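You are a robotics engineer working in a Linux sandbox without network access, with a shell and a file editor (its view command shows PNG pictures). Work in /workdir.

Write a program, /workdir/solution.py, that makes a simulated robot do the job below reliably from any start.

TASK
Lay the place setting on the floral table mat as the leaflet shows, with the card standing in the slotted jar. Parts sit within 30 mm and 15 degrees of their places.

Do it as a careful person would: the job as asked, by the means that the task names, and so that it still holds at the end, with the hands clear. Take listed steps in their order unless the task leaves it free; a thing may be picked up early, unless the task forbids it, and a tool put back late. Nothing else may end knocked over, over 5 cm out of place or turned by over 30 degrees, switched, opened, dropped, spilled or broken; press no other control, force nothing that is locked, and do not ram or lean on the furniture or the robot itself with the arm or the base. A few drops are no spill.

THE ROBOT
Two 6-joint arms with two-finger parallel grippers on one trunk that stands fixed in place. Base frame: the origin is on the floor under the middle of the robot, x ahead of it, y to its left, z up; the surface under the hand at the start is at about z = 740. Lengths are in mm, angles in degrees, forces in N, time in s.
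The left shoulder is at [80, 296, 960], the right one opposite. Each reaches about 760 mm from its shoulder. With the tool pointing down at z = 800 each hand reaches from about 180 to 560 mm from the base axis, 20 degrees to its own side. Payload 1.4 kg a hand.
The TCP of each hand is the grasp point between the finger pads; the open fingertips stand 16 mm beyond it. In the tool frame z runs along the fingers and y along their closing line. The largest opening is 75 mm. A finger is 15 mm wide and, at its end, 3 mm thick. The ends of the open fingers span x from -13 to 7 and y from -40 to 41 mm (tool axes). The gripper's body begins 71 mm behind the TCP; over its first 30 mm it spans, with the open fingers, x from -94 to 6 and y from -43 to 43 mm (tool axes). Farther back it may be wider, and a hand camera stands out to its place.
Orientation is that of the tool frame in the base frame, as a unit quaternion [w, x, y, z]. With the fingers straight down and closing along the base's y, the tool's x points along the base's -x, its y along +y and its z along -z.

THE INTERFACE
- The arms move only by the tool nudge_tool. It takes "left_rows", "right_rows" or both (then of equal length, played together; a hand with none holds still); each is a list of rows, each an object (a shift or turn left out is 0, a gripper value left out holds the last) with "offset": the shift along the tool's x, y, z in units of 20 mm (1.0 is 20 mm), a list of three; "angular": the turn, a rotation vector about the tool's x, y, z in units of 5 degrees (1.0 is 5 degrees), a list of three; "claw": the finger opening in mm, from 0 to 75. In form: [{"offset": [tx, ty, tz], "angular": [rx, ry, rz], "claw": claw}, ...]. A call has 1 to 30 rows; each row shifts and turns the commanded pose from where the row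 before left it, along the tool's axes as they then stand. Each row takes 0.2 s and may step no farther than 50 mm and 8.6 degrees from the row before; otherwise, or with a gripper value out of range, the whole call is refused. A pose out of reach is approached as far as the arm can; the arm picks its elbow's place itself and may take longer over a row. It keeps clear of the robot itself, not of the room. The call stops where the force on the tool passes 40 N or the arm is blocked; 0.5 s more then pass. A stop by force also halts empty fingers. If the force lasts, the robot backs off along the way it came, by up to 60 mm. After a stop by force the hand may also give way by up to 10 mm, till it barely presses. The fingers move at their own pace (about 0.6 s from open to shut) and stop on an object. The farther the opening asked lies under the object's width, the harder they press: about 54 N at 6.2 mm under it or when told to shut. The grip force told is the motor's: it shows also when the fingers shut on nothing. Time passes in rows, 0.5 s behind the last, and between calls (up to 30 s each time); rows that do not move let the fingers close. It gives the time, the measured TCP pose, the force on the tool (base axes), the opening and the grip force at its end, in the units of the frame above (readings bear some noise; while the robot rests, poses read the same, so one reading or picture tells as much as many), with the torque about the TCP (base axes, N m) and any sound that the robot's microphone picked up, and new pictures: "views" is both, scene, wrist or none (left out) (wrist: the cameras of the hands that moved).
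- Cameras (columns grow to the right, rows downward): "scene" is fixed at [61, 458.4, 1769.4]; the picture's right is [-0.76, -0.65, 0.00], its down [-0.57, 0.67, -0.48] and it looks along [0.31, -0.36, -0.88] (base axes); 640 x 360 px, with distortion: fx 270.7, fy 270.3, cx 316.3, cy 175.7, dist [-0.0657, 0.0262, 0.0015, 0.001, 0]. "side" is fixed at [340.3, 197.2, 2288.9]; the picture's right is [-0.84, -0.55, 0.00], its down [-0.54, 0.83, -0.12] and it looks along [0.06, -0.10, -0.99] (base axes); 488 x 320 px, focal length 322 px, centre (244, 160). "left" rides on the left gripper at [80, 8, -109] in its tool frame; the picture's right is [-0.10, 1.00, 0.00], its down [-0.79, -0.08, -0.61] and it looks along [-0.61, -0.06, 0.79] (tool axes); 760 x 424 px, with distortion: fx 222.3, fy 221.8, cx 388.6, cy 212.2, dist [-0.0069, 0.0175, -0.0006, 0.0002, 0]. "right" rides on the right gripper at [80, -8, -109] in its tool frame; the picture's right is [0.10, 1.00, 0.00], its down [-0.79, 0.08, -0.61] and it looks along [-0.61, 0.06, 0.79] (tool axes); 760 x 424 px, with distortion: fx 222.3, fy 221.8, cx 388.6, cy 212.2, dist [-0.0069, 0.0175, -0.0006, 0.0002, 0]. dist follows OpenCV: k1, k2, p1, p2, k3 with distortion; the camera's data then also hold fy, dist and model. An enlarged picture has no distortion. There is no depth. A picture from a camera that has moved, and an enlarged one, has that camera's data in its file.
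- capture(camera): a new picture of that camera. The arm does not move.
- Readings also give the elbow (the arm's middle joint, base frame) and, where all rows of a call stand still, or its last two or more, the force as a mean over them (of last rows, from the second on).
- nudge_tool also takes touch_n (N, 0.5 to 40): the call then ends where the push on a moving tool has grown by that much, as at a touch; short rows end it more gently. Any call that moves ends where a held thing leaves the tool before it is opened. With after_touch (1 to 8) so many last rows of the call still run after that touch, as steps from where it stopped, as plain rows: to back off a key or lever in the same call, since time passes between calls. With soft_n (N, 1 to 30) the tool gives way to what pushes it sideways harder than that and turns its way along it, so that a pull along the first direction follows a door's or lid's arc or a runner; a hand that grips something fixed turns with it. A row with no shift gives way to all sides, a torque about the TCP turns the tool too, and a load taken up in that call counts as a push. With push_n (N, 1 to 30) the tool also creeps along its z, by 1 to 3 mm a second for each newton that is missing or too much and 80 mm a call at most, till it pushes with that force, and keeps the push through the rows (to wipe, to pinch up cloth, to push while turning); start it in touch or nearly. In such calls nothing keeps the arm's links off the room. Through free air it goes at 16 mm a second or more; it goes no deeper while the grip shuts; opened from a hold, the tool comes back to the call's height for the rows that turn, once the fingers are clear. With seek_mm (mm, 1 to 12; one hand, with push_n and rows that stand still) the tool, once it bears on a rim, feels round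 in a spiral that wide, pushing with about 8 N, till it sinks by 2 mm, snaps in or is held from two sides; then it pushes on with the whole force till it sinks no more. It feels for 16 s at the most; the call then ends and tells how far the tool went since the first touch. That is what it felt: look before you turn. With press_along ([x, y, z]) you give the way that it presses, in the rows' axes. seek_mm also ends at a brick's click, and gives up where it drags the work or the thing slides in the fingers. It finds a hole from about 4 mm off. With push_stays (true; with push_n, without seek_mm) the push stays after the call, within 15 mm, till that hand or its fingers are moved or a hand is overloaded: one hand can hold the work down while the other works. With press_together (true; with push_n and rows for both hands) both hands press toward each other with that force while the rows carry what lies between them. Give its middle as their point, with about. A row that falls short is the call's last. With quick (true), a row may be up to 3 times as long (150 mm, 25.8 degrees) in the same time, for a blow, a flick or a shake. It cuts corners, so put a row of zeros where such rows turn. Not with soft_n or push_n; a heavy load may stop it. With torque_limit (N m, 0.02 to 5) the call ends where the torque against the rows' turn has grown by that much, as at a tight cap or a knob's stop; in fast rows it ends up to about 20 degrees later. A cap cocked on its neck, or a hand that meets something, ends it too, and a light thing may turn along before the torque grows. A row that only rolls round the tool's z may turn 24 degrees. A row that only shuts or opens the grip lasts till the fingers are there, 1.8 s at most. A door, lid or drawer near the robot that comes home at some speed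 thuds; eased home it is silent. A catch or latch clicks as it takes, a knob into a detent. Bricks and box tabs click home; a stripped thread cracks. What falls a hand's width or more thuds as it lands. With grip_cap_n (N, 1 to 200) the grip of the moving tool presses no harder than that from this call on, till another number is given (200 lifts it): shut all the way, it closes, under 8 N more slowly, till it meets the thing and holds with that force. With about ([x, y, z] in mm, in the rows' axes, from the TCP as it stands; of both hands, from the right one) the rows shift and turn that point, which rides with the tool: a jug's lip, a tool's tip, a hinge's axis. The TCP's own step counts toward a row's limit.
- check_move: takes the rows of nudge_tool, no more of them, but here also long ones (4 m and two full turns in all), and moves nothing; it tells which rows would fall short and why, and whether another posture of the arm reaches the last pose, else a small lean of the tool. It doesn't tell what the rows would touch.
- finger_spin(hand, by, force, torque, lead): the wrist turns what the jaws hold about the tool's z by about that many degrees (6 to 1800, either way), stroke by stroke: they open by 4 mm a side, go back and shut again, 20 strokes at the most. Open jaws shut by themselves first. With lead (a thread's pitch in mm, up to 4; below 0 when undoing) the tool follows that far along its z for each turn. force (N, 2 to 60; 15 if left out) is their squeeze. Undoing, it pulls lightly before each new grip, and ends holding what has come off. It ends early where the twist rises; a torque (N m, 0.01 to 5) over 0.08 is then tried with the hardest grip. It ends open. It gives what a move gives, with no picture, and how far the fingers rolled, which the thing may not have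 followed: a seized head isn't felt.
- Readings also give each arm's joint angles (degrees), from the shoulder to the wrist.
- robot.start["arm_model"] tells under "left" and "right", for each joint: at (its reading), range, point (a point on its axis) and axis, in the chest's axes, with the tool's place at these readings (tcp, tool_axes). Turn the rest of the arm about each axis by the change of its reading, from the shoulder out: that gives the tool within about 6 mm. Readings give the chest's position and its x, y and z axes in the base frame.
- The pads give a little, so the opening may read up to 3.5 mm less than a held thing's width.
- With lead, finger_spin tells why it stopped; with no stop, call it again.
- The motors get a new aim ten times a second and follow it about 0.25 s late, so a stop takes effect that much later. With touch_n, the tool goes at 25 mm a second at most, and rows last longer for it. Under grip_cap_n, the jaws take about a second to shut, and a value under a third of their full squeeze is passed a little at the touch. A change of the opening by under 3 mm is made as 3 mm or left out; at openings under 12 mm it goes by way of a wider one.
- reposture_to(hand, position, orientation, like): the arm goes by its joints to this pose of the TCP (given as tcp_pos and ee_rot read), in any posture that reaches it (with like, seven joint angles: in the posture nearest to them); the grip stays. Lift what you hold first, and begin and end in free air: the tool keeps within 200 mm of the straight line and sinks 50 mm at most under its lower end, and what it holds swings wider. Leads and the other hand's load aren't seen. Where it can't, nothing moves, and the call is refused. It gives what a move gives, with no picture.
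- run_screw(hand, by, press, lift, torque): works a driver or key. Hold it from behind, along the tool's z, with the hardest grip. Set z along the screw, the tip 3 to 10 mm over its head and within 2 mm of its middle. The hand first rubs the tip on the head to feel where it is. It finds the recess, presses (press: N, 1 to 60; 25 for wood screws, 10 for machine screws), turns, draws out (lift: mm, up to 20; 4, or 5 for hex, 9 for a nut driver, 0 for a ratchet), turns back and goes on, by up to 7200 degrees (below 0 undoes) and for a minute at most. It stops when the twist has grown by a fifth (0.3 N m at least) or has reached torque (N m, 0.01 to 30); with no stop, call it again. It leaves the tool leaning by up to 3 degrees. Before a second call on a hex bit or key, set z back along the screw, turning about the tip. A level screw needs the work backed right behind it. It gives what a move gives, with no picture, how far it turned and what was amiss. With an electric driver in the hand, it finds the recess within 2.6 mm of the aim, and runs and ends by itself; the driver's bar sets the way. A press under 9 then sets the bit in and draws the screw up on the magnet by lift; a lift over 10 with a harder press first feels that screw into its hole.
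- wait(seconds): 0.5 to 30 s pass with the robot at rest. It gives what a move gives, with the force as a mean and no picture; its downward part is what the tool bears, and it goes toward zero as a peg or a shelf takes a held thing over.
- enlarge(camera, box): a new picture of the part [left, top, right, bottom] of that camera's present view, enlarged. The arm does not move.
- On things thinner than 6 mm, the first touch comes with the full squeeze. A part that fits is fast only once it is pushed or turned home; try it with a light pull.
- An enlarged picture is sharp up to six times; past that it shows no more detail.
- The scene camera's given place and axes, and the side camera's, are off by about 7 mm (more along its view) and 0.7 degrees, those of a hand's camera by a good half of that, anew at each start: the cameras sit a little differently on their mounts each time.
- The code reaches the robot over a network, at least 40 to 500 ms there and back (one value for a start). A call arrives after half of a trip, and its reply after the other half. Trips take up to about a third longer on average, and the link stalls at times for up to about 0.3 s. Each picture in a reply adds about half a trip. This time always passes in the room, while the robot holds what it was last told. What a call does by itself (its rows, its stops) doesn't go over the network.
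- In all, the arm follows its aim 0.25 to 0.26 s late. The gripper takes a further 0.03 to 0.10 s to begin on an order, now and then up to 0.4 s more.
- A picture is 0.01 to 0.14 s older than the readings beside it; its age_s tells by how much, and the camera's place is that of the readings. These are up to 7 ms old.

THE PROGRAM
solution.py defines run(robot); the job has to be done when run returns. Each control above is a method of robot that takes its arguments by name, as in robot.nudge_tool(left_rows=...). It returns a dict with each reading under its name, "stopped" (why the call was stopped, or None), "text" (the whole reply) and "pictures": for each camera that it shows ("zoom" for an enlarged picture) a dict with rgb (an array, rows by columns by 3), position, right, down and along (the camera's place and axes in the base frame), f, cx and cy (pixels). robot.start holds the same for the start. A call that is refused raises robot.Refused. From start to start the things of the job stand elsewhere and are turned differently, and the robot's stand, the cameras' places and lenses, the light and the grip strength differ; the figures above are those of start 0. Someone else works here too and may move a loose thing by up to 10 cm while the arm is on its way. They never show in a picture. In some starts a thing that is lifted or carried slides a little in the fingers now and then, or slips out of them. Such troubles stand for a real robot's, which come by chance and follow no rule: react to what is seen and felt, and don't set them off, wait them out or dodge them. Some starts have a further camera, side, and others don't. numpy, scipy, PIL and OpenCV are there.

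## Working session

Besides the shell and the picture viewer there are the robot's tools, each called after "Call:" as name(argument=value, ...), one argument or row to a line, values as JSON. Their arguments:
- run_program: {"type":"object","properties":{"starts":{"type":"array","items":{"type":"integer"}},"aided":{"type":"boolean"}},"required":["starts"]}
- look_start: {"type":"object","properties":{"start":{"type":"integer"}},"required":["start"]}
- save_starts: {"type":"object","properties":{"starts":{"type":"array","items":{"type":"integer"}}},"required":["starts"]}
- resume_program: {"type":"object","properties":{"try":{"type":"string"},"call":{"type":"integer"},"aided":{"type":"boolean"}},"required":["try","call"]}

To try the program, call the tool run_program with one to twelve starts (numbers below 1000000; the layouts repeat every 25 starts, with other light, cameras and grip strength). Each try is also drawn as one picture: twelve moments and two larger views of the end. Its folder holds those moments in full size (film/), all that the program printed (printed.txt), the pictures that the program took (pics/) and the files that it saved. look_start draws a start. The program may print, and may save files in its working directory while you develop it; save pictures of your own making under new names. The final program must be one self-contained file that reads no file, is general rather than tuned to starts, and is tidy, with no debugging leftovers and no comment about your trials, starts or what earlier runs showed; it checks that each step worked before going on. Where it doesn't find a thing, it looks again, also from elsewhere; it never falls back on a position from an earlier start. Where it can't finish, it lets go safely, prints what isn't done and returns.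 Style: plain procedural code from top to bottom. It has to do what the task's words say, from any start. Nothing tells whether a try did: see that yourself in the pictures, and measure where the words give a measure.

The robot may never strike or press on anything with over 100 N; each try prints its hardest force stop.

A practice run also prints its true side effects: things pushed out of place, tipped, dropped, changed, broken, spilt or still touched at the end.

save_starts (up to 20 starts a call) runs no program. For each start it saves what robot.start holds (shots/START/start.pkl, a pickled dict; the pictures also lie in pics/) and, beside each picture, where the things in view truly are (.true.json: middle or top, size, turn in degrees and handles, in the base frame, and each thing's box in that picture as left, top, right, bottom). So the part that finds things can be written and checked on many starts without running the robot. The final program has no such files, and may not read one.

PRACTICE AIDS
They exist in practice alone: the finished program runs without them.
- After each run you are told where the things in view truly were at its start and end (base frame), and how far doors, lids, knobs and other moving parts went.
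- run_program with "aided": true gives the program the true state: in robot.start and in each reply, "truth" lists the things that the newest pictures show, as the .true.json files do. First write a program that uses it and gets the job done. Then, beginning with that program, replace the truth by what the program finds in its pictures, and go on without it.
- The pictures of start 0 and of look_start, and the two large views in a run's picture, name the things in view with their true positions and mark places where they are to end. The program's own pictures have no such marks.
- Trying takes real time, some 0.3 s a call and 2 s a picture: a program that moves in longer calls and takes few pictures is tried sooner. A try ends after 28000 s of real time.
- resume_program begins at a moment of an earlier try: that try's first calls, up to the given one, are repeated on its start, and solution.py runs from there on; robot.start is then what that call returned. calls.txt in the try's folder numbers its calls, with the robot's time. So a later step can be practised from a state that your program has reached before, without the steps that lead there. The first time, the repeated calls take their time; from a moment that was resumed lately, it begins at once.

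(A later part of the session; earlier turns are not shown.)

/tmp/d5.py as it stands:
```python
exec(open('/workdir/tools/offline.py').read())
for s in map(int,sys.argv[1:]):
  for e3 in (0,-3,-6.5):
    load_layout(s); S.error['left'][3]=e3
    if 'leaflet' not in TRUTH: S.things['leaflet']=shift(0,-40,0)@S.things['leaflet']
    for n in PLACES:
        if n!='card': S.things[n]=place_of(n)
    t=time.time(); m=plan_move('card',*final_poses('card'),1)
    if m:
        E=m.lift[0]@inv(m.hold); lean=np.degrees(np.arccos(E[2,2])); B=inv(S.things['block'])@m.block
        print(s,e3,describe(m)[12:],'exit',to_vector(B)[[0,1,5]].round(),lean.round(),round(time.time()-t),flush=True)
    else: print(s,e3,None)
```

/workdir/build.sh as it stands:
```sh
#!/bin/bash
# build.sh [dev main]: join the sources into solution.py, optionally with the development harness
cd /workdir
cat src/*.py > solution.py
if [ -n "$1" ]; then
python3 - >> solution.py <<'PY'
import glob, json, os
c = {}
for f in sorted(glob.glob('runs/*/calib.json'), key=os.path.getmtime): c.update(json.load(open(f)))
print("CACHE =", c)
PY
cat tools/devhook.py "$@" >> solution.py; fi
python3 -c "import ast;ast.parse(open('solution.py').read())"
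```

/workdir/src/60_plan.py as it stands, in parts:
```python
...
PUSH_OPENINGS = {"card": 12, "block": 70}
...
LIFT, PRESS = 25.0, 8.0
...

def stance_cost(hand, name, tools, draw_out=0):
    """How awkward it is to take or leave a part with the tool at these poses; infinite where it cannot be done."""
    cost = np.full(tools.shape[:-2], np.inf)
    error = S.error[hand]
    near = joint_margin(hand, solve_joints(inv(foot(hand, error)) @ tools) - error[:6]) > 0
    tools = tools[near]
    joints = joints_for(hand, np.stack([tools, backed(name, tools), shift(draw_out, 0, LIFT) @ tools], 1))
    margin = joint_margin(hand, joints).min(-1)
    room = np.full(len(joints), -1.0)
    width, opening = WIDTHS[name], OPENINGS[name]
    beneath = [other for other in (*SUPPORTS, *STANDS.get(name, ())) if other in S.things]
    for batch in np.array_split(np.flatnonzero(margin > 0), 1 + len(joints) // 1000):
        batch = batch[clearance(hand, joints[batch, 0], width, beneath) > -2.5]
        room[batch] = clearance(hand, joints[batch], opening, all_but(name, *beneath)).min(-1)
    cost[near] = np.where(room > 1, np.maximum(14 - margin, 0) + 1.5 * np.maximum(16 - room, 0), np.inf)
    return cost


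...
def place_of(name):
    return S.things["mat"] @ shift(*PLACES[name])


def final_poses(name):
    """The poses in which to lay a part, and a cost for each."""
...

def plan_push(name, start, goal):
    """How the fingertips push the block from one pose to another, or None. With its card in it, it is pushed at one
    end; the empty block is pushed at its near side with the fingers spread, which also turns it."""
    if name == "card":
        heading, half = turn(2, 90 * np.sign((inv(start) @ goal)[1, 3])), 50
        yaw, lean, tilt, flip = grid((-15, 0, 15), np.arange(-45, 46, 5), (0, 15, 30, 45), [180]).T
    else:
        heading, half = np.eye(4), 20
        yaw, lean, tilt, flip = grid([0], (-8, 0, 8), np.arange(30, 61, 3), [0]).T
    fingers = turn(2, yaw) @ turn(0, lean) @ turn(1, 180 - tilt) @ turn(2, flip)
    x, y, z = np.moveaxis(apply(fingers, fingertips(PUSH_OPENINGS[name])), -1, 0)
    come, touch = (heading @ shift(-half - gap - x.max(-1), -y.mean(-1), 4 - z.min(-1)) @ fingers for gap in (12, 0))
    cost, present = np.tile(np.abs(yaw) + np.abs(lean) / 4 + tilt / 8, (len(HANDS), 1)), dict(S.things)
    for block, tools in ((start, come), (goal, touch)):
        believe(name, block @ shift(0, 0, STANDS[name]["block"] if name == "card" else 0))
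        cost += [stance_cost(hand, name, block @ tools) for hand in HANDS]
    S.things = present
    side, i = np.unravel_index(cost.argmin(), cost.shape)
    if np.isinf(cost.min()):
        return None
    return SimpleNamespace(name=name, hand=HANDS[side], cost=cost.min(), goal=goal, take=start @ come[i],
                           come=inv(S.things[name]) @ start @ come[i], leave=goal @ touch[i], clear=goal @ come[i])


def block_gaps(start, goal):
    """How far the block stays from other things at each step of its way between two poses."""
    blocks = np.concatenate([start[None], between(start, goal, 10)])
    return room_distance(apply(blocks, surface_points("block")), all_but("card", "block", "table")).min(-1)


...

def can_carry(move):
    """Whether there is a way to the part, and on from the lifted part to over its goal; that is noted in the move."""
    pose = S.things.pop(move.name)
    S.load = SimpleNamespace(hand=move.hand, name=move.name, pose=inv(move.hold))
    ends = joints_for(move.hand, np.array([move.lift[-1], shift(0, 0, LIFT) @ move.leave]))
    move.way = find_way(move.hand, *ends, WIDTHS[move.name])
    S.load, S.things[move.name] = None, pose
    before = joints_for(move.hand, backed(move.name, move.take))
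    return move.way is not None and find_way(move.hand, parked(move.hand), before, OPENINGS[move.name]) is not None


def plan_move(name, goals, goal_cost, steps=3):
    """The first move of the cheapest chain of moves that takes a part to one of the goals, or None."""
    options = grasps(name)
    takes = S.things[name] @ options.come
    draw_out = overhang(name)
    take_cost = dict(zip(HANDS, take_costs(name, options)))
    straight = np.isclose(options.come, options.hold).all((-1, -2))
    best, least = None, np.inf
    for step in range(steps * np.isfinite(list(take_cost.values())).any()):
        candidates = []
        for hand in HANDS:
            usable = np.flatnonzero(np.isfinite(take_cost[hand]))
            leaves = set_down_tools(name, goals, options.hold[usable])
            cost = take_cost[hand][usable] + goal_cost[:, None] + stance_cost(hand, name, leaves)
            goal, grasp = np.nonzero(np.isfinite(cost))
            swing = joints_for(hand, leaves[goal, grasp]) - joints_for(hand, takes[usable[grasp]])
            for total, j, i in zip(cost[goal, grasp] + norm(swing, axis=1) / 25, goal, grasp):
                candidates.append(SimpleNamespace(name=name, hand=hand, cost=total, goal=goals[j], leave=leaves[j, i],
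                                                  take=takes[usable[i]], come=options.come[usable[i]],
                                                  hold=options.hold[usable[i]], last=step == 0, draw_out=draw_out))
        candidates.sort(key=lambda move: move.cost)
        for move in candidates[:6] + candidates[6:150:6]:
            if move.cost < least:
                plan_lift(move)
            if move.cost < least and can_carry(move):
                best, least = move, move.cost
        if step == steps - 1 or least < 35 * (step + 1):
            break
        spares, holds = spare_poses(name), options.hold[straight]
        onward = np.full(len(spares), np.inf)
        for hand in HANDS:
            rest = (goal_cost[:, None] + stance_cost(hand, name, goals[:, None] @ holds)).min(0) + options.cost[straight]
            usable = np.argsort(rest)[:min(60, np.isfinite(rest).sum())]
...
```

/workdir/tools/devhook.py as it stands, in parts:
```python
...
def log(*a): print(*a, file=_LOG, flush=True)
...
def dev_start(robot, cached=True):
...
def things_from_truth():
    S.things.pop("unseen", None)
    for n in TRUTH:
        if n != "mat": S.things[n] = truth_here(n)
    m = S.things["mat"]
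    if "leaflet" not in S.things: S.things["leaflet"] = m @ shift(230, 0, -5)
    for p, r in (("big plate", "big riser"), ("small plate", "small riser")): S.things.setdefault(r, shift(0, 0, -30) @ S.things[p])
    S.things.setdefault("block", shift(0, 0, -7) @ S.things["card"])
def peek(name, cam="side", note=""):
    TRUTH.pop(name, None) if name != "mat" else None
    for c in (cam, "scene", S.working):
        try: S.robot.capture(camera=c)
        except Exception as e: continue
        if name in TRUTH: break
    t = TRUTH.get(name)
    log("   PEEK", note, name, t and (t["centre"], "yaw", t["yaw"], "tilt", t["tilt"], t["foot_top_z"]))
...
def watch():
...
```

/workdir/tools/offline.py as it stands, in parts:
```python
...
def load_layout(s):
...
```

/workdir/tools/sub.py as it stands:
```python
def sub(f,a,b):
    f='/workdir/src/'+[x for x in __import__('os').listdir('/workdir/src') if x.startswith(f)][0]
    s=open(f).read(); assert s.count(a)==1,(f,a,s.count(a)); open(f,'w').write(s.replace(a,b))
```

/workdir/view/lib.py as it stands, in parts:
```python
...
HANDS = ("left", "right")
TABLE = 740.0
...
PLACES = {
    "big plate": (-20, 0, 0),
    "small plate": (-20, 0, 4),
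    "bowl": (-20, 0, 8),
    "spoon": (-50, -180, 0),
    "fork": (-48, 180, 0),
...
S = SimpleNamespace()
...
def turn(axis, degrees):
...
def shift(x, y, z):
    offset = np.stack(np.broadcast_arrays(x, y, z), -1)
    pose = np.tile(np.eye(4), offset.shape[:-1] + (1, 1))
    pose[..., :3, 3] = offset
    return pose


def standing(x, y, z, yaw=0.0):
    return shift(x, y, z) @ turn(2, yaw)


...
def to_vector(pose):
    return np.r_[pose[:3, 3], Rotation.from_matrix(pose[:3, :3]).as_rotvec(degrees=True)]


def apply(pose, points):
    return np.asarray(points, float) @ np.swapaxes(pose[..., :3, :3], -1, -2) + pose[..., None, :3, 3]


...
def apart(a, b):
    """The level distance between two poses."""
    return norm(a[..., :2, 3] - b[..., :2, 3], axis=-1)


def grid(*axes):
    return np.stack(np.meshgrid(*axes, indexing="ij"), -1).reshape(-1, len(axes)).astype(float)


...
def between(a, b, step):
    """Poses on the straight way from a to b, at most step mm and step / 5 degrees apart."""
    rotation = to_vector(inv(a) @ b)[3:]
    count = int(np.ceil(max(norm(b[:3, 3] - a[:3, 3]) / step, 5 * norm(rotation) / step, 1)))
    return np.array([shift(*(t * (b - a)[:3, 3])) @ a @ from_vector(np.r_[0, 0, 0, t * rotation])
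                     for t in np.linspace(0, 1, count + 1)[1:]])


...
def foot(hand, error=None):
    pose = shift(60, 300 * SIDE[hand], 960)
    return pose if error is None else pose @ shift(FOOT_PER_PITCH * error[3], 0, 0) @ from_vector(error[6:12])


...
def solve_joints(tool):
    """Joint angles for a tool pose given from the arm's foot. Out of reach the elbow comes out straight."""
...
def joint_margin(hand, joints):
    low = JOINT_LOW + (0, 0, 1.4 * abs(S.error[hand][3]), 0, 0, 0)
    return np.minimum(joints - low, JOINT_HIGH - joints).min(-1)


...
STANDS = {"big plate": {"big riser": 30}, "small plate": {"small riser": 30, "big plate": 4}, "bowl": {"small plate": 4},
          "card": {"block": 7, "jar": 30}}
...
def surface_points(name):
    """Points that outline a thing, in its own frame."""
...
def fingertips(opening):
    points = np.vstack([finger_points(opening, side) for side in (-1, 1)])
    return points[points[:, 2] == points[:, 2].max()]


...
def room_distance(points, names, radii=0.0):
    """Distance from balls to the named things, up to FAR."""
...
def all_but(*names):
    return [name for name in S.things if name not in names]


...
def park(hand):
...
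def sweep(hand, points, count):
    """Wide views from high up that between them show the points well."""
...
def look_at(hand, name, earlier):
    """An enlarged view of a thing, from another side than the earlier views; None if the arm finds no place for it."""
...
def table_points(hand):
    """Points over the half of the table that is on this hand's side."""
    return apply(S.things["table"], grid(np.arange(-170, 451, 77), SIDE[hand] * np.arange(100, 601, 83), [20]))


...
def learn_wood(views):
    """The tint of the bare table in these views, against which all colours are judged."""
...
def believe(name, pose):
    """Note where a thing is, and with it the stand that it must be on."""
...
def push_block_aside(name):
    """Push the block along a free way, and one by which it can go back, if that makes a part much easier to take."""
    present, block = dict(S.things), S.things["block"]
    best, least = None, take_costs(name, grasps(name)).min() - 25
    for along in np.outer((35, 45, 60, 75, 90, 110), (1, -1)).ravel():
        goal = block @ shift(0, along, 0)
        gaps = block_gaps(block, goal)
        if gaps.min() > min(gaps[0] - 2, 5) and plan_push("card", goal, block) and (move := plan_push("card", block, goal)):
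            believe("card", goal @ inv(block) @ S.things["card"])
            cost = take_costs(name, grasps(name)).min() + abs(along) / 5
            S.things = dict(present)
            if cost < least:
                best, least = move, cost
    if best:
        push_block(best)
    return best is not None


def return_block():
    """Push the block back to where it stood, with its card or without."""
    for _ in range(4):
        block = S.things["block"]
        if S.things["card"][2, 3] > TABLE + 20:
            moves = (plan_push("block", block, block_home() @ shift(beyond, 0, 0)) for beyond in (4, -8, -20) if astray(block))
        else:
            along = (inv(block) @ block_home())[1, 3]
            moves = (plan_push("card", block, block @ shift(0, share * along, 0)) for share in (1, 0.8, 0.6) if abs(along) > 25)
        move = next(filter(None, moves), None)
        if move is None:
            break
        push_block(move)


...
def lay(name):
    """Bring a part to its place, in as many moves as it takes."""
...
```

```bash
cd /workdir && python3 - <<'EOF'
s=open('src/60_plan.py').read()
a=s.index('def plan_push(name'); b=s.index('def can_carry(')
new='''def push_tools(name, side=1):
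    """Tool poses in the block's frame just before and at the touch, and a cost for each. With its card in it, the
    block is pushed at one end; the empty block is pushed at its near side with the fingers spread, which also turns it."""
    if name == "card":
        heading, half = turn(2, 90 * side), 50
        yaw, lean, tilt, flip = grid((-15, 0, 15), np.arange(-45, 46, 5), (0, 15, 30, 45), [180]).T
    else:
        heading, half = np.eye(4), 20
        yaw, lean, tilt, flip = grid([0], [0], np.arange(34, 55, 4), [0]).T
    fingers = turn(2, yaw) @ turn(0, lean) @ turn(1, 180 - tilt) @ turn(2, flip)
    x, y, z = np.moveaxis(apply(fingers, fingertips(PUSH_OPENINGS[name])), -1, 0)
    come, touch = (heading @ shift(-half - gap - x.max(-1), -y.mean(-1), 4 - z.min(-1)) @ fingers for gap in (12, 0))
    return come, touch, np.abs(yaw) + np.abs(lean) / 4 + tilt / 8


def plan_push(name, start, goal):
    """How the fingertips push the block from one pose to another, or None."""
    come, touch, cost = push_tools(name, np.sign((inv(start) @ goal)[1, 3]))
    present = dict(S.things)
    for block, tools in ((start, come), (goal, touch)):
        believe(name, block @ shift(0, 0, STANDS[name]["block"] if name == "card" else 0))
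        cost = cost + [stance_cost(hand, name, block @ tools) for hand in HANDS]
    S.things = present
    side, i = np.unravel_index(cost.argmin(), cost.shape)
    if np.isinf(cost.min()):
        return None
    return SimpleNamespace(name=name, hand=HANDS[side], cost=cost.min(), goal=goal, take=start @ come[i],
                           come=inv(S.things[name]) @ start @ come[i], leave=goal @ touch[i], clear=goal @ come[i])


def block_slides(goal):
    """Whether the block can slide from where it is to this pose without meeting anything."""
    blocks = np.concatenate([S.things["block"][None], between(S.things["block"], goal, 20)])
    gaps = room_distance(apply(blocks, surface_points("block")), all_but("card", "block", "table")).min(-1)
    return gaps.min() > min(gaps[0] - 1.5, 5)


def block_home():
    return S.things["block"] if S.block_home is None else S.block_home


def astray(blocks):
    """Whether the block would have to be brought back from these poses."""
    return (apart(blocks, block_home()) > 25) | ((inv(block_home()) @ blocks)[..., 0, 0] < np.cos(np.radians(18)))


def card_exits():
    """A card that leans in its slot wedges there and takes the block along. So where the hand reaches it only aslant,
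    it first draws the block nearer and turns it until the card can stand upright. These are the poses in which card
    and block may part, the cheapest first; the hand can push the block back from each."""
    x, y, yaw = grid(np.arange(-110, 21, 10), (-15, 0, 15), np.arange(-63, 64, 7)).T
    blocks = block_home() @ standing(x, y, 0, yaw)
    free = np.array([block_slides(block) for block in blocks])
    cost = np.where(free, np.hypot(x, y) / 6 + np.abs(yaw) / 4, np.inf)
    back, card = free & astray(blocks), S.things["card"]
    S.things["card"] = final_poses("card")[0][0]
    pushes = np.min([stance_cost(hand, "block", blocks[back, None] @ push_tools("block")[0]) for hand in HANDS], (0, 2))
    S.things["card"] = card
    cost[back] += 10 + np.maximum(0.6 * np.abs(yaw) + x, 0)[back] + pushes / 2
    lean = np.array([0, 4, 12, 20, 30, 40])
    cost = cost[:, None] + lean + 60 * (lean > 4)
    i, j = np.unravel_index(np.argsort(cost, None)[:np.isfinite(cost).sum()], cost.shape)
    cards = blocks[i] @ shift(-20, 0, 0) @ turn(1, -lean[j]) @ shift(20, 0, STANDS["card"]["block"])
    return SimpleNamespace(blocks=blocks[i], cards=cards, cost=cost[i, j])


def plan_lift(move, exits):
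    """Note in the move the tool poses by which the part is taken off its place, and what that costs."""
    out = shift([0, move.draw_out], 0, 3) @ move.take if move.draw_out else []
    move.lift = np.array([*out, shift(move.draw_out, 0, 0) @ move.take @ inv(move.hold) @ shift(0, 0, LIFT) @ move.hold])
    if exits:
        tools = exits.cards @ move.hold
        near = np.flatnonzero(within_reach(move.hand, tools))[:80]
        cost = exits.cost[near] + stance_cost(move.hand, "card", tools[near]) / 2
        move.cost += cost.min(initial=np.inf)
        for i in near[np.argsort(cost)[:1]]:
            move.block, move.lift = exits.blocks[i], shift(0, 0, [0, LIFT + 10]) @ tools[i]


'''
s=s[:a]+new+s[b:]
open('src/60_plan.py','w').write(s)
exec(open('tools/sub.py').read())
sub('60','''    error = S.error[hand]
    near = joint_margin(hand, solve_joints(inv(foot(hand, error)) @ tools) - error[:6]) > 0
''','''    near = within_reach(hand, tools)
''')
sub('60','''def stance_cost(hand''','''def within_reach(hand, tools):
    error = S.error[hand]
    return joint_margin(hand, solve_joints(inv(foot(hand, error)) @ tools) - error[:6]) > 0


def stance_cost(hand''')
sub('60','''        for move in candidates[:6] + candidates[6:150:6]:
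            if move.cost < least:
                plan_lift(move)
''','''        for move in shortlist(candidates):
            if move.cost < least:
                plan_lift(move, exits)
''')
sub('60','''    best, least = None, np.inf
    for step in''','''    exits = card_exits() if name == "card" and S.things[name][2, 3] < TABLE + 20 else None
    best, least = None, np.inf
    for step in''')
sub('60','''        candidates.sort(key=lambda move: move.cost)
''','')
sub('60','''def plan_move(''','''def shortlist(moves):
    """The moves that are worth a closer check: the cheapest and a spread of others; for the card, one for each hold."""
    moves = sorted(moves, key=lambda move: move.cost)
    if moves and moves[0].name == "card":
        return sorted({(move.hand, move.hold.tobytes()): move for move in moves[::-1]}.values(), key=lambda move: move.cost)
    return moves[:6] + moves[6:150:6]


def plan_move(''')
sub('80','''        gaps = block_gaps(block, goal)
        if gaps.min() > min(gaps[0] - 2, 5) and plan_push''','''        if block_slides(goal) and plan_push''')
sub('80','''            moves = (plan_push("block", block, block_home() @ shift(beyond, 0, 0)) for beyond in (4, -8, -20) if astray(block))
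''','''            goals = [block_home() @ standing(x, 0, 0, yaw) for yaw in (0, -8, 8, -16, 16) for x in (2, -15)]
            moves = (plan_push("block", block, goal) for goal in goals if astray(block))
''')
EOF
python3 /tmp/d5.py 1 6 17 19 22 23 24
```

```text
1 0 l c 101 last q[-2 73 43 32 43 84]->[-9 53 68 49 45 77] mis37 at[-0. 14. 47.] exit [-50.   0.  42.] 0.0 16
1 -3 l c 110 last q[-2 71 51 22 42 84]->[-9 57 62 55 45 77] mis42 at[-0. 14. 47.] exit [-60.  15.  49.] 0.0 15
1 -6.5 l c 123 last q[-4 73 52 12 48 64]->[-10  62  59  49  59  71] mis45 at[  0. -28.  47.] exit [-50.   0.  49.] 4.0 13
6 0 l c  75 last q[  8  69  45  46   1 -87]->[ -5  42  85  54   0 -95] mis21 at[ 0.  0. 47.] exit [-70.  15.   0.] 4.0 20
6 -3 l c  84 last q[11 70 47 41 43 83]->[ 1 46 82 57 45 91] mis24 at[ 0.  0. 47.] exit [-60.  15.  21.] 0.0 18
6 -6.5 l c  95 last q[ 6 67 52 35 25 80]->[-4 48 75 62 30 85] mis30 at[ 0.  0. 47.] exit [-90.  15.  35.] 0.0 19
17 0 l c 104 last q[ -9  68  52  26  10 104]->[-24  51  69  61   0  66] mis37 at[  0. -14.  47.] exit [-110.    0.   -7.] 4.0 23
17 -3 l c 112 last q[ 0 73 48 20 38 79]->[-6 45 84 49 45 82] mis42 at[ 0.  0. 47.] exit [-50.   0.  56.] 0.0 19
17 -6.5 l c 122 last q[ 0 74 49 15 37 80]->[-5 48 78 55 45 82] mis48 at[ 0.  0. 47.] exit [-70.  15.  63.] 0.0 16
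19 0 l c  73 last q[-6 68 47 45 -1 87]->[-22  49  71  60   0  68] mis21 at[ 0.  0. 47.] exit [-70.   0.  -0.] 4.0 22
19 -3 l c  84 last q[  4  65  55  35   3 -84]->[ -11   46   77   60    0 -101] mis28 at[ 0.  0. 47.] exit [-90.  -0.  -0.] 4.0 21
19 -6.5 l c  95 last q[ 5 69 50 35 43 85]->[-7 48 78 53 45 80] mis30 at[  0. -14.  47.] exit [-70. -15.  28.] 0.0 19
22 0 l c 125 last q[ 9 72 43 42 47 97]->[-11  54  68  48  44  74] mis45 at[ 0.  0. 47.] exit [-40.  15.  63.] 4.0 17
22 -3 l c 143 last q[10 73 44 37 49 98]->[-9 57 62 55 45 77] mis50 at[-0. 14. 47.] exit [-30.  -0.  63.] 4.0 15
22 -6.5 l c 185 last q[ 13  80  42  29  66 105]->[-7 62 58 55 60 77] mis60 at[ 0.  0. 47.] exit [-20. -15.  63.] 4.0 11
23 0 l c 107 last q[-5 71 51 10 32 70]->[-17  55  66  43  43  67] mis42 at[ 0.  0. 47.] exit [-80.   0.  35.] 0.0 18
23 -3 l c 116 last q[-5 77 40 18 32 70]->[-16  59  59  50  43  67] mis42 at[ 0.  0. 47.] exit [-100.    0.   35.] 0.0 15
23 -6.5 l c 127 last q[-3 77 52 -5 36 63]->[-11  62  60  48  59  69] mis55 at[-0. 14. 47.] exit [-90.   0.  35.] 0.0 11
24 0 l c  61 last q[-1 68 51 22 29 51]->[-9 53 68 49 45 77] mis18 at[-0. 14. 47.] exit [-20.  15.  14.] 0.0 14
24 -3 l c  68 last q[ 0 71 45 29 30 52]->[-8 57 62 57 45 79] mis18 at[-0. 28. 47.] exit [-20.  -0.  14.] 4.0 12
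24 -6.5 l c  89 last q[ 3 73 49 17 44 48]->[-3 64 55 62 60 83] mis18 at[-0. 28. 47.] exit [-10.  15.  14.] 4.0 11
```

```bash
cd /workdir && cat > tools/main_card.py <<'EOF'
@guarded
def run(robot):
    global set_fingers, push_block, carry
    dev_start(robot); things_from_truth(); watch()
    S.wood["left"] = S.wood["right"] = learn_wood(sweep("left", table_points("left"), 2))
    _push, _carry = push_block, carry
    def push_block(m):
        peek("block", note="before push"); log("believed", to_vector(inv(S.gauge) @ S.things["block"]))
        v = look_at("left", "block", []); v = look_at("left", "block", [v] if v else [])
        _push(m); peek("block", note="after push")
    def carry(m):
        if m.name == "card": peek("block", note="gripped"); log("exit", to_vector(inv(S.gauge) @ m.block))
        r = _carry(m)
        if m.name == "card": peek("block", note="carried")
        return r
    peek("block", note="start")
    for name in ("jar", "card"):
        try: lay(name)
        except Unfinished as e: log(e)
    park("left"); peek("card"); peek("block")
EOF
./build.sh tools/main_card.py
```

```text
(no output)
```

Call:
run_program(
  starts=[51,67,72,73,6,24,44],
  aided=true,
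)

```text
start 51: the program ran to its end; ended at 198 s after 84 calls; force stops 0; side effects: none; picture: runs/028_start51/film.png
truly, at the start (base frame, mm): blue-rimmed plate middle [329.0, 330.0, 780.0], turned -61.0 degrees; small lattice plate middle [289.0, -454.0, 780.0], turned -111.0 degrees; blue floral bowl middle [541.0, -349.0, 774.0], turned -22.0 degrees; bamboo fork middle [784.0, 195.0, 746.0], turned -57.0 degrees; bamboo spoon middle [568.0, 407.0, 764.0], turned -8.0 degrees; green glass middle [708.0, -473.0, 790.0], turned -43.0 degrees; slotted jar middle [581.0, 233.0, 761.0], turned -110.0 degrees; green-edged card middle [687.0, 182.0, 774.0], turned -111.0 degrees; floral table mat middle [416.0, -50.0, 742.0], turned -90.0 degrees; plate riser middle [289.0, -454.0, 755.0], turned -111.0 degrees; cutlery rest middle [600.0, 418.0, 749.0], turned -88.0 degrees
truly, at the end (base frame, mm): blue-rimmed plate middle [329.0, 330.0, 780.0], turned -61.0 degrees; small lattice plate middle [289.0, -454.0, 780.0], turned -111.0 degrees; blue floral bowl middle [541.0, -349.0, 774.0], turned -22.0 degrees; bamboo fork middle [852.0, 192.0, 746.0], turned -9.0 degrees; bamboo spoon middle [568.0, 407.0, 764.0], turned -8.0 degrees; green glass middle [708.0, -473.0, 790.0], turned -43.0 degrees; slotted jar middle [532.0, 118.0, 766.0], turned -87.0 degrees; green-edged card middle [531.0, 118.0, 802.0], turned -87.0 degrees; cutlery rest middle [600.0, 418.0, 749.0], turned -88.0 degrees

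start 67: the program ran to its end; ended at 690 s after 248 calls; force stops 0; side effects: none; picture: runs/028_start67/film.png
truly, at the start (base frame, mm): blue-rimmed plate middle [277.0, 394.0, 780.0], turned -77.0 degrees; small lattice plate middle [254.0, -368.0, 780.0], turned -97.0 degrees; blue floral bowl middle [494.0, -313.0, 774.0], turned 89.0 degrees; bamboo fork middle [512.0, 453.0, 764.0], turned 179.0 degrees; bamboo spoon middle [566.0, 453.0, 764.0], turned 179.0 degrees; green glass middle [493.0, -451.0, 790.0], turned -36.0 degrees; slotted jar middle [540.0, 316.0, 761.0], turned -176.0 degrees; green-edged card middle [710.0, 232.0, 774.0], turned -103.0 degrees; plate riser middle [277.0, 394.0, 755.0], turned -77.0 degrees; plate riser middle [254.0, -368.0, 755.0], turned -97.0 degrees; cutlery rest middle [539.0, 450.0, 749.0], turned -91.0 degrees; floral table mat middle [366.0, 0.0, 742.0], turned -90.0 degrees
truly, at the end (base frame, mm): blue-rimmed plate middle [277.0, 394.0, 780.0], turned -77.0 degrees; small lattice plate middle [254.0, -368.0, 780.0], turned -97.0 degrees; blue floral bowl middle [494.0, -313.0, 774.0], turned 89.0 degrees; bamboo fork middle [512.0, 453.0, 764.0], turned 179.0 degrees; bamboo spoon middle [566.0, 453.0, 764.0], turned 179.0 degrees; green glass middle [493.0, -451.0, 790.0], turned -36.0 degrees; slotted jar middle [421.0, 159.0, 766.0], turned -126.0 degrees; green-edged card middle [724.0, 226.0, 741.0], turned -91.0 degrees; floral table mat middle [366.0, 0.0, 742.0], turned -90.0 degrees; place setting leaflet middle [721.0, -68.0, 873.0], turned -92.0 degrees; cutlery rest middle [539.0, 450.0, 749.0], turned -91.0 degrees

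start 72: the program ran to its end; ended at 298 s after 106 calls; force stops 0; side effects: none; picture: runs/028_start72/film.png
truly, at the start (base frame, mm): blue-rimmed plate middle [301.0, 375.0, 780.0], turned -97.0 degrees; small lattice plate middle [291.0, -425.0, 780.0], turned -98.0 degrees; blue floral bowl middle [576.0, -366.0, 774.0], turned -178.0 degrees; bamboo fork middle [782.0, 326.0, 746.0], turned -61.0 degrees; bamboo spoon middle [569.0, 373.0, 764.0], turned 176.0 degrees; green glass middle [636.0, -517.0, 790.0], turned 128.0 degrees; slotted jar middle [578.0, 230.0, 761.0], turned -74.0 degrees; green-edged card middle [675.0, 308.0, 774.0], turned -122.0 degrees; plate riser middle [301.0, 375.0, 755.0], turned -97.0 degrees; floral table mat middle [416.0, -50.0, 742.0], turned -90.0 degrees; cutlery rest middle [542.0, 371.0, 749.0], turned -94.0 degrees; card block middle [675.0, 308.0, 750.0], turned -122.0 degrees; plate riser middle [291.0, -425.0, 755.0], turned -98.0 degrees
truly, at the end (base frame, mm): blue-rimmed plate middle [450.0, -54.0, 755.0], turned -120.0 degrees; small lattice plate middle [291.0, -425.0, 780.0], turned -98.0 degrees; blue floral bowl middle [576.0, -366.0, 774.0], turned -178.0 degrees; bamboo fork middle [797.0, 325.0, 746.0], turned -52.0 degrees; bamboo spoon middle [569.0, 373.0, 764.0], turned 176.0 degrees; green glass middle [636.0, -517.0, 790.0], turned 128.0 degrees; slotted jar middle [541.0, 116.0, 766.0], turned -90.0 degrees; green-edged card middle [540.0, 116.0, 802.0], turned -90.0 degrees; plate riser middle [291.0, -425.0, 755.0], turned -98.0 degrees; plate riser middle [301.0, 375.0, 755.0], turned -97.0 degrees; cutlery rest middle [542.0, 371.0, 749.0], turned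 -94.0 degrees

start 73: the program ran to its end; ended at 374 s after 117 calls; force stops 0; side effects: none; picture: runs/028_start73/film.png
truly, at the start (base frame, mm): blue-rimmed plate middle [302.0, 308.0, 780.0], turned -91.0 degrees; small lattice plate middle [318.0, -443.0, 780.0], turned -80.0 degrees; blue floral bowl middle [593.0, -451.0, 774.0], turned -95.0 degrees; bamboo fork middle [706.0, 396.0, 750.0], turned 97.0 degrees; bamboo spoon middle [458.0, 85.0, 751.0], turned -116.0 degrees; green glass middle [729.0, -523.0, 790.0], turned 128.0 degrees; slotted jar middle [500.0, 271.0, 761.0], turned -100.0 degrees; green-edged card middle [725.0, 185.0, 774.0], turned -99.0 degrees; floral table mat middle [416.0, -100.0, 742.0], turned -90.0 degrees; plate riser middle [318.0, -443.0, 755.0], turned -80.0 degrees; place setting leaflet middle [722.0, -101.0, 873.0], turned -87.0 degrees
truly, at the end (base frame, mm): blue-rimmed plate middle [302.0, 308.0, 780.0], turned -91.0 degrees; small lattice plate middle [318.0, -443.0, 780.0], turned -80.0 degrees; blue floral bowl middle [593.0, -451.0, 774.0], turned -95.0 degrees; bamboo fork middle [706.0, 396.0, 750.0], turned 97.0 degrees; bamboo spoon middle [343.0, 101.0, 751.0], turned -90.0 degrees; green glass middle [729.0, -523.0, 790.0], turned 128.0 degrees; slotted jar middle [535.0, 72.0, 766.0], turned -91.0 degrees; green-edged card middle [535.0, 73.0, 802.0], turned -91.0 degrees; floral table mat middle [416.0, -100.0, 742.0], turned -90.0 degrees

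start 6: the program ran to its end; ended at 175 s after 68 calls; force stops 0; side effects: none; picture: runs/028_start6/film.png
truly, at the start (base frame, mm): blue-rimmed plate middle [298.0, 384.0, 780.0], turned -118.0 degrees; small lattice plate middle [298.0, -300.0, 780.0], turned -85.0 degrees; blue floral bowl middle [497.0, -302.0, 774.0], turned 177.0 degrees; bamboo fork middle [589.0, 510.0, 764.0], turned -164.0 degrees; bamboo spoon middle [660.0, 565.0, 754.0], turned -173.0 degrees; green glass middle [349.0, -480.0, 790.0], turned 44.0 degrees; slotted jar middle [535.0, 337.0, 761.0], turned -109.0 degrees; green-edged card middle [658.0, 340.0, 774.0], turned -85.0 degrees; plate riser middle [298.0, -300.0, 755.0], turned -85.0 degrees; floral table mat middle [366.0, 50.0, 742.0], turned -90.0 degrees; card block middle [658.0, 340.0, 750.0], turned -85.0 degrees; cutlery rest middle [616.0, 515.0, 749.0], turned -74.0 degrees
truly, at the end (base frame, mm): blue-rimmed plate middle [298.0, 384.0, 780.0], turned -118.0 degrees; small lattice plate middle [298.0, -300.0, 780.0], turned -85.0 degrees; blue floral bowl middle [497.0, -302.0, 774.0], turned 177.0 degrees; bamboo fork middle [589.0, 510.0, 764.0], turned -164.0 degrees; bamboo spoon middle [660.0, 565.0, 754.0], turned -173.0 degrees; green glass middle [349.0, -480.0, 790.0], turned 44.0 degrees; slotted jar middle [486.0, 221.0, 766.0], turned -91.0 degrees; green-edged card middle [486.0, 227.0, 802.0], turned -91.0 degrees; plate riser middle [298.0, -300.0, 755.0], turned -85.0 degrees

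start 24: the program ran to its end; ended at 372 s after 121 calls; force stops 0; side effects: none; picture: runs/028_start24/film.png
truly, at the start (base frame, mm): blue-rimmed plate middle [301.0, 342.0, 780.0], turned -92.0 degrees; small lattice plate middle [325.0, -451.0, 780.0], turned -78.0 degrees; blue floral bowl middle [553.0, -415.0, 774.0], turned 101.0 degrees; bamboo fork middle [512.0, 119.0, 751.0], turned -93.0 degrees; bamboo spoon middle [715.0, 383.0, 749.0], turned -85.0 degrees; green glass middle [621.0, -581.0, 790.0], turned 61.0 degrees; slotted jar middle [486.0, 225.0, 761.0], turned -86.0 degrees; green-edged card middle [695.0, 220.0, 774.0], turned -69.0 degrees; floral table mat middle [416.0, -50.0, 742.0], turned -90.0 degrees; plate riser middle [325.0, -451.0, 755.0], turned -78.0 degrees
truly, at the end (base frame, mm): blue-rimmed plate middle [301.0, 342.0, 780.0], turned -92.0 degrees; small lattice plate middle [325.0, -451.0, 780.0], turned -78.0 degrees; blue floral bowl middle [553.0, -415.0, 774.0], turned 101.0 degrees; bamboo fork middle [392.0, 155.0, 751.0], turned -90.0 degrees; bamboo spoon middle [715.0, 383.0, 749.0], turned -85.0 degrees; green glass middle [621.0, -581.0, 790.0], turned 61.0 degrees; slotted jar middle [535.0, 120.0, 766.0], turned -91.0 degrees; green-edged card middle [535.0, 121.0, 802.0], turned -90.0 degrees; cutlery rest middle [595.0, 409.0, 749.0], turned -105.0 degrees

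start 44: the program ran to its end; ended at 175 s after 69 calls; force stops 0; side effects: none; picture: runs/028_start44/film.png
truly, at the start (base frame, mm): blue-rimmed plate middle [281.0, 351.0, 780.0], turned -88.0 degrees; small lattice plate middle [243.0, -392.0, 780.0], turned -84.0 degrees; blue floral bowl middle [516.0, -313.0, 774.0], turned 47.0 degrees; bamboo fork middle [517.0, 492.0, 746.0], turned -18.0 degrees; bamboo spoon middle [672.0, 408.0, 749.0], turned -93.0 degrees; green glass middle [460.0, -505.0, 790.0], turned 113.0 degrees; slotted jar middle [523.0, 286.0, 761.0], turned -69.0 degrees; green-edged card middle [657.0, 286.0, 774.0], turned -93.0 degrees; plate riser middle [281.0, 351.0, 755.0], turned -88.0 degrees; floral table mat middle [366.0, 0.0, 742.0], turned -90.0 degrees; cutlery rest middle [571.0, 461.0, 749.0], turned -109.0 degrees; card block middle [657.0, 286.0, 750.0], turned -93.0 degrees
truly, at the end (base frame, mm): blue-rimmed plate middle [281.0, 351.0, 780.0], turned -88.0 degrees; small lattice plate middle [243.0, -392.0, 780.0], turned -84.0 degrees; blue floral bowl middle [516.0, -313.0, 774.0], turned 47.0 degrees; bamboo fork middle [517.0, 492.0, 746.0], turned -18.0 degrees; bamboo spoon middle [672.0, 408.0, 749.0], turned -93.0 degrees; green glass middle [460.0, -505.0, 790.0], turned 113.0 degrees; slotted jar middle [483.0, 171.0, 766.0], turned -82.0 degrees; green-edged card middle [483.0, 165.0, 802.0], turned -82.0 degrees; cutlery rest middle [571.0, 461.0, 749.0], turned -109.0 degrees
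```

```bash
cd /workdir; for s in 51 67 72 73 6 24 44; do echo "== $s"; grep -v '^#' runs/028_start$s/log.txt | grep -E 'PEEK|exit|believed|push_block|plan_move.* card|take.*card|slot_card|Trace|Error|NO VIEW' | cut -c1-190; done
```

```text
== 51
   PEEK start block ([687.0, 182.0, 750.0], 'yaw', -111.0, 'tilt', 0, [740.0, 760.0])
plan_move @34 card        l c 103 last q[-3 72 44 31 42 85]->[-10  50  75  44  43  75] mis37 at[-0. 14. 47.] out0 (17s)
plan_move @34 card        l c 103 last q[-3 72 44 31 42 85]->[-10  50  75  44  43  75] mis37 at[-0. 14. 47.] out0 (91s)
take @44 card True width 0.4 (0s)
   PEEK gripped block ([720.0, 179.0, 758.0], 'yaw', -87.0, 'tilt', 25, [740.0, 775.0])
exit [632.8 201.8 739.5   0.    0.   19.9]
   PEEK carried block ([631.0, 201.0, 750.0], 'yaw', -70.0, 'tilt', 0, [740.0, 760.0])
slot_card @61 True (1s)
   PEEK before push block ([631.0, 201.0, 750.0], 'yaw', -70.0, 'tilt', 0, [740.0, 760.0])
believed [632.8 201.8 739.5   0.    0.   19.9]
push_block @78 left c19 goal [674. 186. -22.] dir [ 0.6 -0.  -0.8] (0s)
   PEEK after push block ([680.0, 196.0, 750.0], 'yaw', -111.0, 'tilt', 0, [740.0, 760.0])
   PEEK  card ([531.0, 118.0, 802.0], 'yaw', -87.0, 'tilt', 2, [775.0, 830.0])
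   PEEK  block None
== 67
   PEEK start block ([710.0, 232.0, 750.0], 'yaw', -103.0, 'tilt', 0, [740.0, 760.0])
plan_move @33 card        l c 135 last q[  2  77  45  15  17 -88]->[ -6  51  73  61  15 -93] mis50 at[ 0.  0. 47.] out0 (14s)
plan_move @33 card        l c 135 last q[  2  77  45  15  17 -88]->[ -6  51  73  61  15 -93] mis50 at[ 0.  0. 47.] out0 (49s)
take @39 card True width 0.4 (0s)
   PEEK gripped block ([811.0, 233.0, 750.0], 'yaw', -84.0, 'tilt', 0, [740.0, 760.0])
exit [601.3 246.2 740.    0.    0.   22.5]
   PEEK carried block ([811.0, 233.0, 750.0], 'yaw', -84.0, 'tilt', 0, [740.0, 760.0])
slot_card @135 False (25s)
   PEEK  card ([724.0, 226.0, 741.0], 'yaw', -91.0, 'tilt', 90, [740.0, 741.0])
   PEEK  block None
== 72
   PEEK start block ([675.0, 308.0, 750.0], 'yaw', -122.0, 'tilt', 0, [740.0, 760.0])
plan_move @36 card        l c 152 last q[ 11  69  54  36  64 100]->[-11  49  84  19  59  60] mis45 at[  0. -28.  47.] out0 (15s)
plan_move @36 card        l c  38 via [449. 247. -30.] q[-10  67  56  19 -54 -56]->[-27  36 116  18 -59 -88] mis0 at[ 0.  0. 47.] out0 (86s)
plan_move @62 card        l c 156 last q[ 2 61 61 28 21 97]->[-22  57  55  56  15  61] mis37 at[ 0.  0. 47.] out0 (14s)
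plan_move @62 card        l c  38 via [449. 247. -30.] q[-10  68  55  18 -53 -54]->[-27  36 116  18 -59 -88] mis0 at[ 0.  0. 47.] out0 (83s)
take @76 card True width 0.6 (0s)
   PEEK gripped block ([693.0, 305.0, 757.0], 'yaw', -99.0, 'tilt', 24, [740.0, 775.0])
exit [665.8 295.4 740.    0.    0.  -19.2]
   PEEK carried block ([663.0, 296.0, 750.0], 'yaw', -109.0, 'tilt', 0, [740.0, 760.0])
slot_card @94 True (1s)
   PEEK  card ([540.0, 116.0, 802.0], 'yaw', -90.0, 'tilt', 0, [775.0, 830.0])
   PEEK  block None
== 73
   PEEK start block ([725.0, 185.0, 750.0], 'yaw', -99.0, 'tilt', 0, [740.0, 760.0])
plan_move @77 card        l c 104 last q[-2 77 43 10 51 69]->[-14  55  71  35  60  73] mis37 at[  0. -14.  47.] out0 (11s)
plan_move @77 card        l c 104 last q[-2 77 43 10 51 69]->[-14  55  71  35  60  73] mis37 at[  0. -14.  47.] out0 (117s)
take @80 card True width 0.3 (0s)
   PEEK gripped block ([743.0, 189.0, 758.0], 'yaw', -76.0, 'tilt', 26, [740.0, 775.0])
exit [671.7 209.9 739.5   0.    0.   25.3]
   PEEK carried block ([672.0, 209.0, 750.0], 'yaw', -65.0, 'tilt', 0, [740.0, 760.0])
slot_card @95 True (1s)
   PEEK before push block ([672.0, 209.0, 750.0], 'yaw', -65.0, 'tilt', 0, [740.0, 760.0])
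believed [671.7 209.9 739.5   0.    0.   25.3]
push_block @111 left c6 goal [731. 190.  -9.] dir [ 0.7 -0.  -0.7] (1s)
   PEEK after push block ([737.0, 215.0, 750.0], 'yaw', -100.0, 'tilt', 0, [740.0, 760.0])
   PEEK  card ([535.0, 73.0, 802.0], 'yaw', -91.0, 'tilt', 0, [775.0, 830.0])
   PEEK  block None
== 6
   PEEK start block ([658.0, 340.0, 750.0], 'yaw', -85.0, 'tilt', 0, [740.0, 760.0])
plan_move @30 card        l c  88 last q[ 9 67 50 39 32 94]->[-4 44 82 55 31 84] mis28 at[ 0.  0. 47.] out0 (18s)
plan_move @30 card        l c  85 last q[  8  66  52  36   2 -87]->[ -4  44  81  58   1 -95] mis28 at[ 0.  0. 47.] out0 (225s)
take @35 card True width 0.7 (0s)
   PEEK gripped block ([679.0, 341.0, 758.0], 'yaw', -86.0, 'tilt', 25, [740.0, 775.0])
exit [582.4 334.7 739.5   0.    0.   25.5]
   PEEK carried block ([582.0, 338.0, 750.0], 'yaw', -65.0, 'tilt', 0, [740.0, 760.0])
slot_card @44 True (0s)
   PEEK before push block ([582.0, 338.0, 750.0], 'yaw', -65.0, 'tilt', 0, [740.0, 760.0])
believed [582.4 334.7 739.5   0.    0.   25.5]
push_block @62 left c6 goal [665. 345.   5.] dir [ 0.6 -0.  -0.8] (0s)
   PEEK after push block ([658.0, 350.0, 750.0], 'yaw', -107.0, 'tilt', 0, [740.0, 760.0])
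   PEEK  card ([486.0, 227.0, 802.0], 'yaw', -91.0, 'tilt', 0, [775.0, 830.0])
   PEEK  block None
== 24
   PEEK start block ([695.0, 220.0, 750.0], 'yaw', -69.0, 'tilt', 0, [740.0, 760.0])
plan_move @76 card        l c  67 last q[ 0 70 46 28 30 48]->[-8 55 64 56 44 76] mis18 at[-0. 28. 47.] out0 (11s)
plan_move @83 card        l c  65 last q[ 0 69 48 26 29 46]->[-8 55 64 56 44 76] mis18 at[-0. 28. 47.] out0 (12s)
take @88 card True width 0.5 (0s)
   PEEK gripped block ([712.0, 228.0, 753.0], 'yaw', -57.0, 'tilt', 10, [740.0, 767.0])
exit [685.4 229.2 740.    0.    0.   35.3]
   PEEK carried block ([680.0, 228.0, 750.0], 'yaw', -55.0, 'tilt', 0, [740.0, 760.0])
slot_card @109 True (1s)
   PEEK  card ([535.0, 121.0, 802.0], 'yaw', -90.0, 'tilt', 0, [775.0, 830.0])
   PEEK  block None
== 44
   PEEK start block ([657.0, 286.0, 750.0], 'yaw', -93.0, 'tilt', 0, [740.0, 760.0])
plan_move @32 card        l c  78 last q[  7  67  52  40  15 -92]->[  -6   40   91   45   16 -101] mis24 at[ 0.  0. 47.] out0 (20s)
take @37 card True width 0.5 (0s)
   PEEK gripped block ([673.0, 286.0, 756.0], 'yaw', -80.0, 'tilt', 18, [740.0, 771.0])
exit [598.1 290.1 740.    0.    0.   18.3]
   PEEK carried block ([598.0, 282.0, 750.0], 'yaw', -72.0, 'tilt', 0, [740.0, 760.0])
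slot_card @45 True (0s)
   PEEK before push block ([598.0, 282.0, 750.0], 'yaw', -72.0, 'tilt', 0, [740.0, 760.0])
believed [598.1 290.1 740.    0.    0.   18.3]
push_block @63 left c4 goal [659. 290.  -3.] dir [ 0.6 -0.  -0.8] (1s)
   PEEK after push block ([661.0, 289.0, 750.0], 'yaw', -93.0, 'tilt', 0, [740.0, 760.0])
   PEEK  card ([483.0, 165.0, 802.0], 'yaw', -82.0, 'tilt', 0, [775.0, 830.0])
   PEEK  block None
```

```bash
cd /workdir && grep -n -A14 'plan_move @33 card.*49s' runs/028_start67/log.txt | cut -c1-200; ls runs/028_start67/pics | head -60 | tr '\n' ' '; cat > /tmp/d7.py <<'EOF'
exec(open('/workdir/tools/offline.py').read())
for s in map(int,sys.argv[1:]):
  for e3 in (0,-6.5):
    load_layout(s); S.error['left'][3]=e3
    for n in PLACES:
        if n!='card': S.things[n]=place_of(n)
    out=[]
    for tw in (24,36,48,60,72):
        rows = grid((-90, 90), (-34,-28, -14, 0, 14, 28,34), [0], [47], [0], np.arange(-60, 61, 10), [0], (-tw,tw), np.arange(-56, 57, 4))
        azimuth, x, y, z, lean, tilt, flip, twist, skew = rows.T
        point = turn(2, azimuth) @ shift(x, y, z)
        fingers = turn(0, lean) @ turn(1, 180 + tilt) @ turn(2, flip)
        come=point @ turn(2, twist) @ turn(0, skew) @ fingers
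        c=stance_cost('left','card',S.things['card']@come)
        ok=c<25
        if ok.any():
            i=np.argmin(np.where(ok,np.abs(skew)+c/10,999)); out.append(f"tw{tw}: sk{abs(skew[i]):.0f} x{x[i]:.0f} t{tilt[i]:.0f} c{c[i]:.0f}")
        else: out.append(f"tw{tw}: -")
    print(s,e3,' | '.join(out),flush=True)
EOF
python3 /tmp/d7.py 1 17 22 23
```

```text
45:plan_move @33 card        l c 135 last q[  2  77  45  15  17 -88]->[ -6  51  73  61  15 -93] mis50 at[ 0.  0. 47.] out0 (49s)
46-make_room @33 card False (49s)
47-#34 t104 l n30 [683.  248.3 910.7] miss [ 2.6 -0.2 88.2] q [  3.  56.  60.  22.  17. -87.] F [-3.1, -0.5, -0.9] op 37.8 0.0   
48-#35 t106 l n7 [680.9 249.1 822.3] miss [ 0.5  0.6 -0.2] q [  4.  63.  67.   7.  18. -87.] F [-0.8, -0.6, 0.4] op 37.8 0.1   
49-#36 enlarge {'camera': 'left', 'box': [242, 65, 592, 261]}
50-glance @36 card 0.82 seen0.6 moved[-4. -1.] [709 236 747 -12] err[-2  4  0] yaw1 (1s)
51-#37 t107 l n1 [675.9 248.2 819. ] miss [-0.2  0.3 -3.6] q [  4.  63.  69.   6.  18. -87.] F [2.0, 0.3, 0.2] op 37.8 0.1   
52-#38 t109 l n6 [709.2 236.4 796.3] miss [0.5 0.5 2.3] q [  2.  75.  49.  13.  17. -88.] F [-1.1, -0.3, -0.8] op 37.8 0.0   
53-#39 t110 l n1 [710.8 235.9 798.9] miss [2.  0.  4.9] q [  2.  75.  49.  12.  17. -88.] F [-0.4, -0.6, -0.4] op 0.4 52.9   
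54-take @39 card True width 0.4 (0s)
55-#40 capture {'camera': 'side'}
56-   PEEK gripped block ([811.0, 233.0, 750.0], 'yaw', -84.0, 'tilt', 0, [740.0, 760.0])
57-exit [601.3 246.2 740.    0.    0.   22.5]
58-#41 t117 l n30 [628.2 243.1 798.4] miss [136.1  71.2 -48.8] q [   2.   67.   50.   49.   12. -105.] F [2.5, 0.2, 0.3] op 0.4 53.0   
59-#42 t123 l n24 [484.6 174.7 840. ] miss [-7.5  2.8 -7.1] q [ -5.  48.  73.  65.  15. -93.] F [-1.7, 0.6, -1.0] op 0.4 52.8   
000_left.json 000_left.png 000_right.json 000_right.png 000_scene.json 000_scene.png 000_side.json 000_side.png 005_left.json 005_left.png 007_left.json 007_left.png 008_side.json 008_side.png 011_zoom.json 011_zoom.png 013_zoom.json 013_zoom.png 019_zoom.json 019_zoom.png 032_zoom.json 032_zoom.png 035_zoom.json 035_zoom.png 036_zoom.json 036_zoom.png 039_zoom.json 039_zoom.png 041_zoom.json 041_zoom.png 045_zoom.json 045_zoom.png 050_side.json 050_side.png 054_side.json 054_side.png 057_zoom.json 057_zoom.png 059_zoom.json 059_zoom.png 062_zoom.json 062_zoom.png 064_zoom.json 064_zoom.png 067_zoom.json 067_zoom.png 071_zoom.json 071_zoom.png 074_zoom.json 074_zoom.png 080_left.json 080_left.png 085_left.json 085_left.png 087_left.json 087_left.png 090_zoom.json 090_zoom.png 092_zoom.json 092_zoom.png 1 0 tw24: sk4 x34 t-60 c3 | tw36: sk0 x-34 t-60 c0 | tw48: sk0 x14 t-60 c0 | tw60: sk0 x0 t-60 c0 | tw72: sk0 x-34 t-60 c0
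1 -6.5 tw24: sk20 x0 t-60 c4 | tw36: sk8 x-14 t-60 c6 | tw48: sk0 x28 t-60 c1 | tw60: sk0 x0 t-60 c0 | tw72: sk0 x-14 t-60 c0
17 0 tw24: sk16 x14 t-50 c9 | tw36: sk0 x34 t-60 c3 | tw48: sk0 x34 t-60 c0 | tw60: sk0 x-14 t-60 c0 | tw72: sk0 x-28 t-60 c0
17 -6.5 tw24: sk32 x0 t-50 c6 | tw36: sk20 x0 t-60 c4 | tw48: sk8 x0 t-60 c8 | tw60: sk0 x0 t-60 c2 | tw72: sk0 x34 t-60 c0
22 0 tw24: sk0 x-34 t-60 c0 | tw36: sk0 x-34 t-60 c0 | tw48: sk0 x-34 t-60 c0 | tw60: sk0 x-34 t-50 c0 | tw72: sk0 x14 t-50 c0
22 -6.5 tw24: sk0 x-34 t-60 c0 | tw36: sk0 x-34 t-60 c0 | tw48: sk0 x-34 t-60 c0 | tw60: sk0 x-34 t-50 c0 | tw72: sk0 x-34 t-50 c0
23 0 tw24: sk28 x28 t-50 c2 | tw36: sk16 x-14 t-60 c14 | tw48: sk0 x34 t-60 c15 | tw60: sk0 x14 t-60 c0 | tw72: sk0 x14 t-60 c0
23 -6.5 tw24: sk44 x28 t-50 c5 | tw36: sk36 x-14 t-60 c11 | tw48: sk24 x34 t-60 c11 | tw60: sk16 x34 t-60 c13 | tw72: sk12 x14 t-60 c9
```

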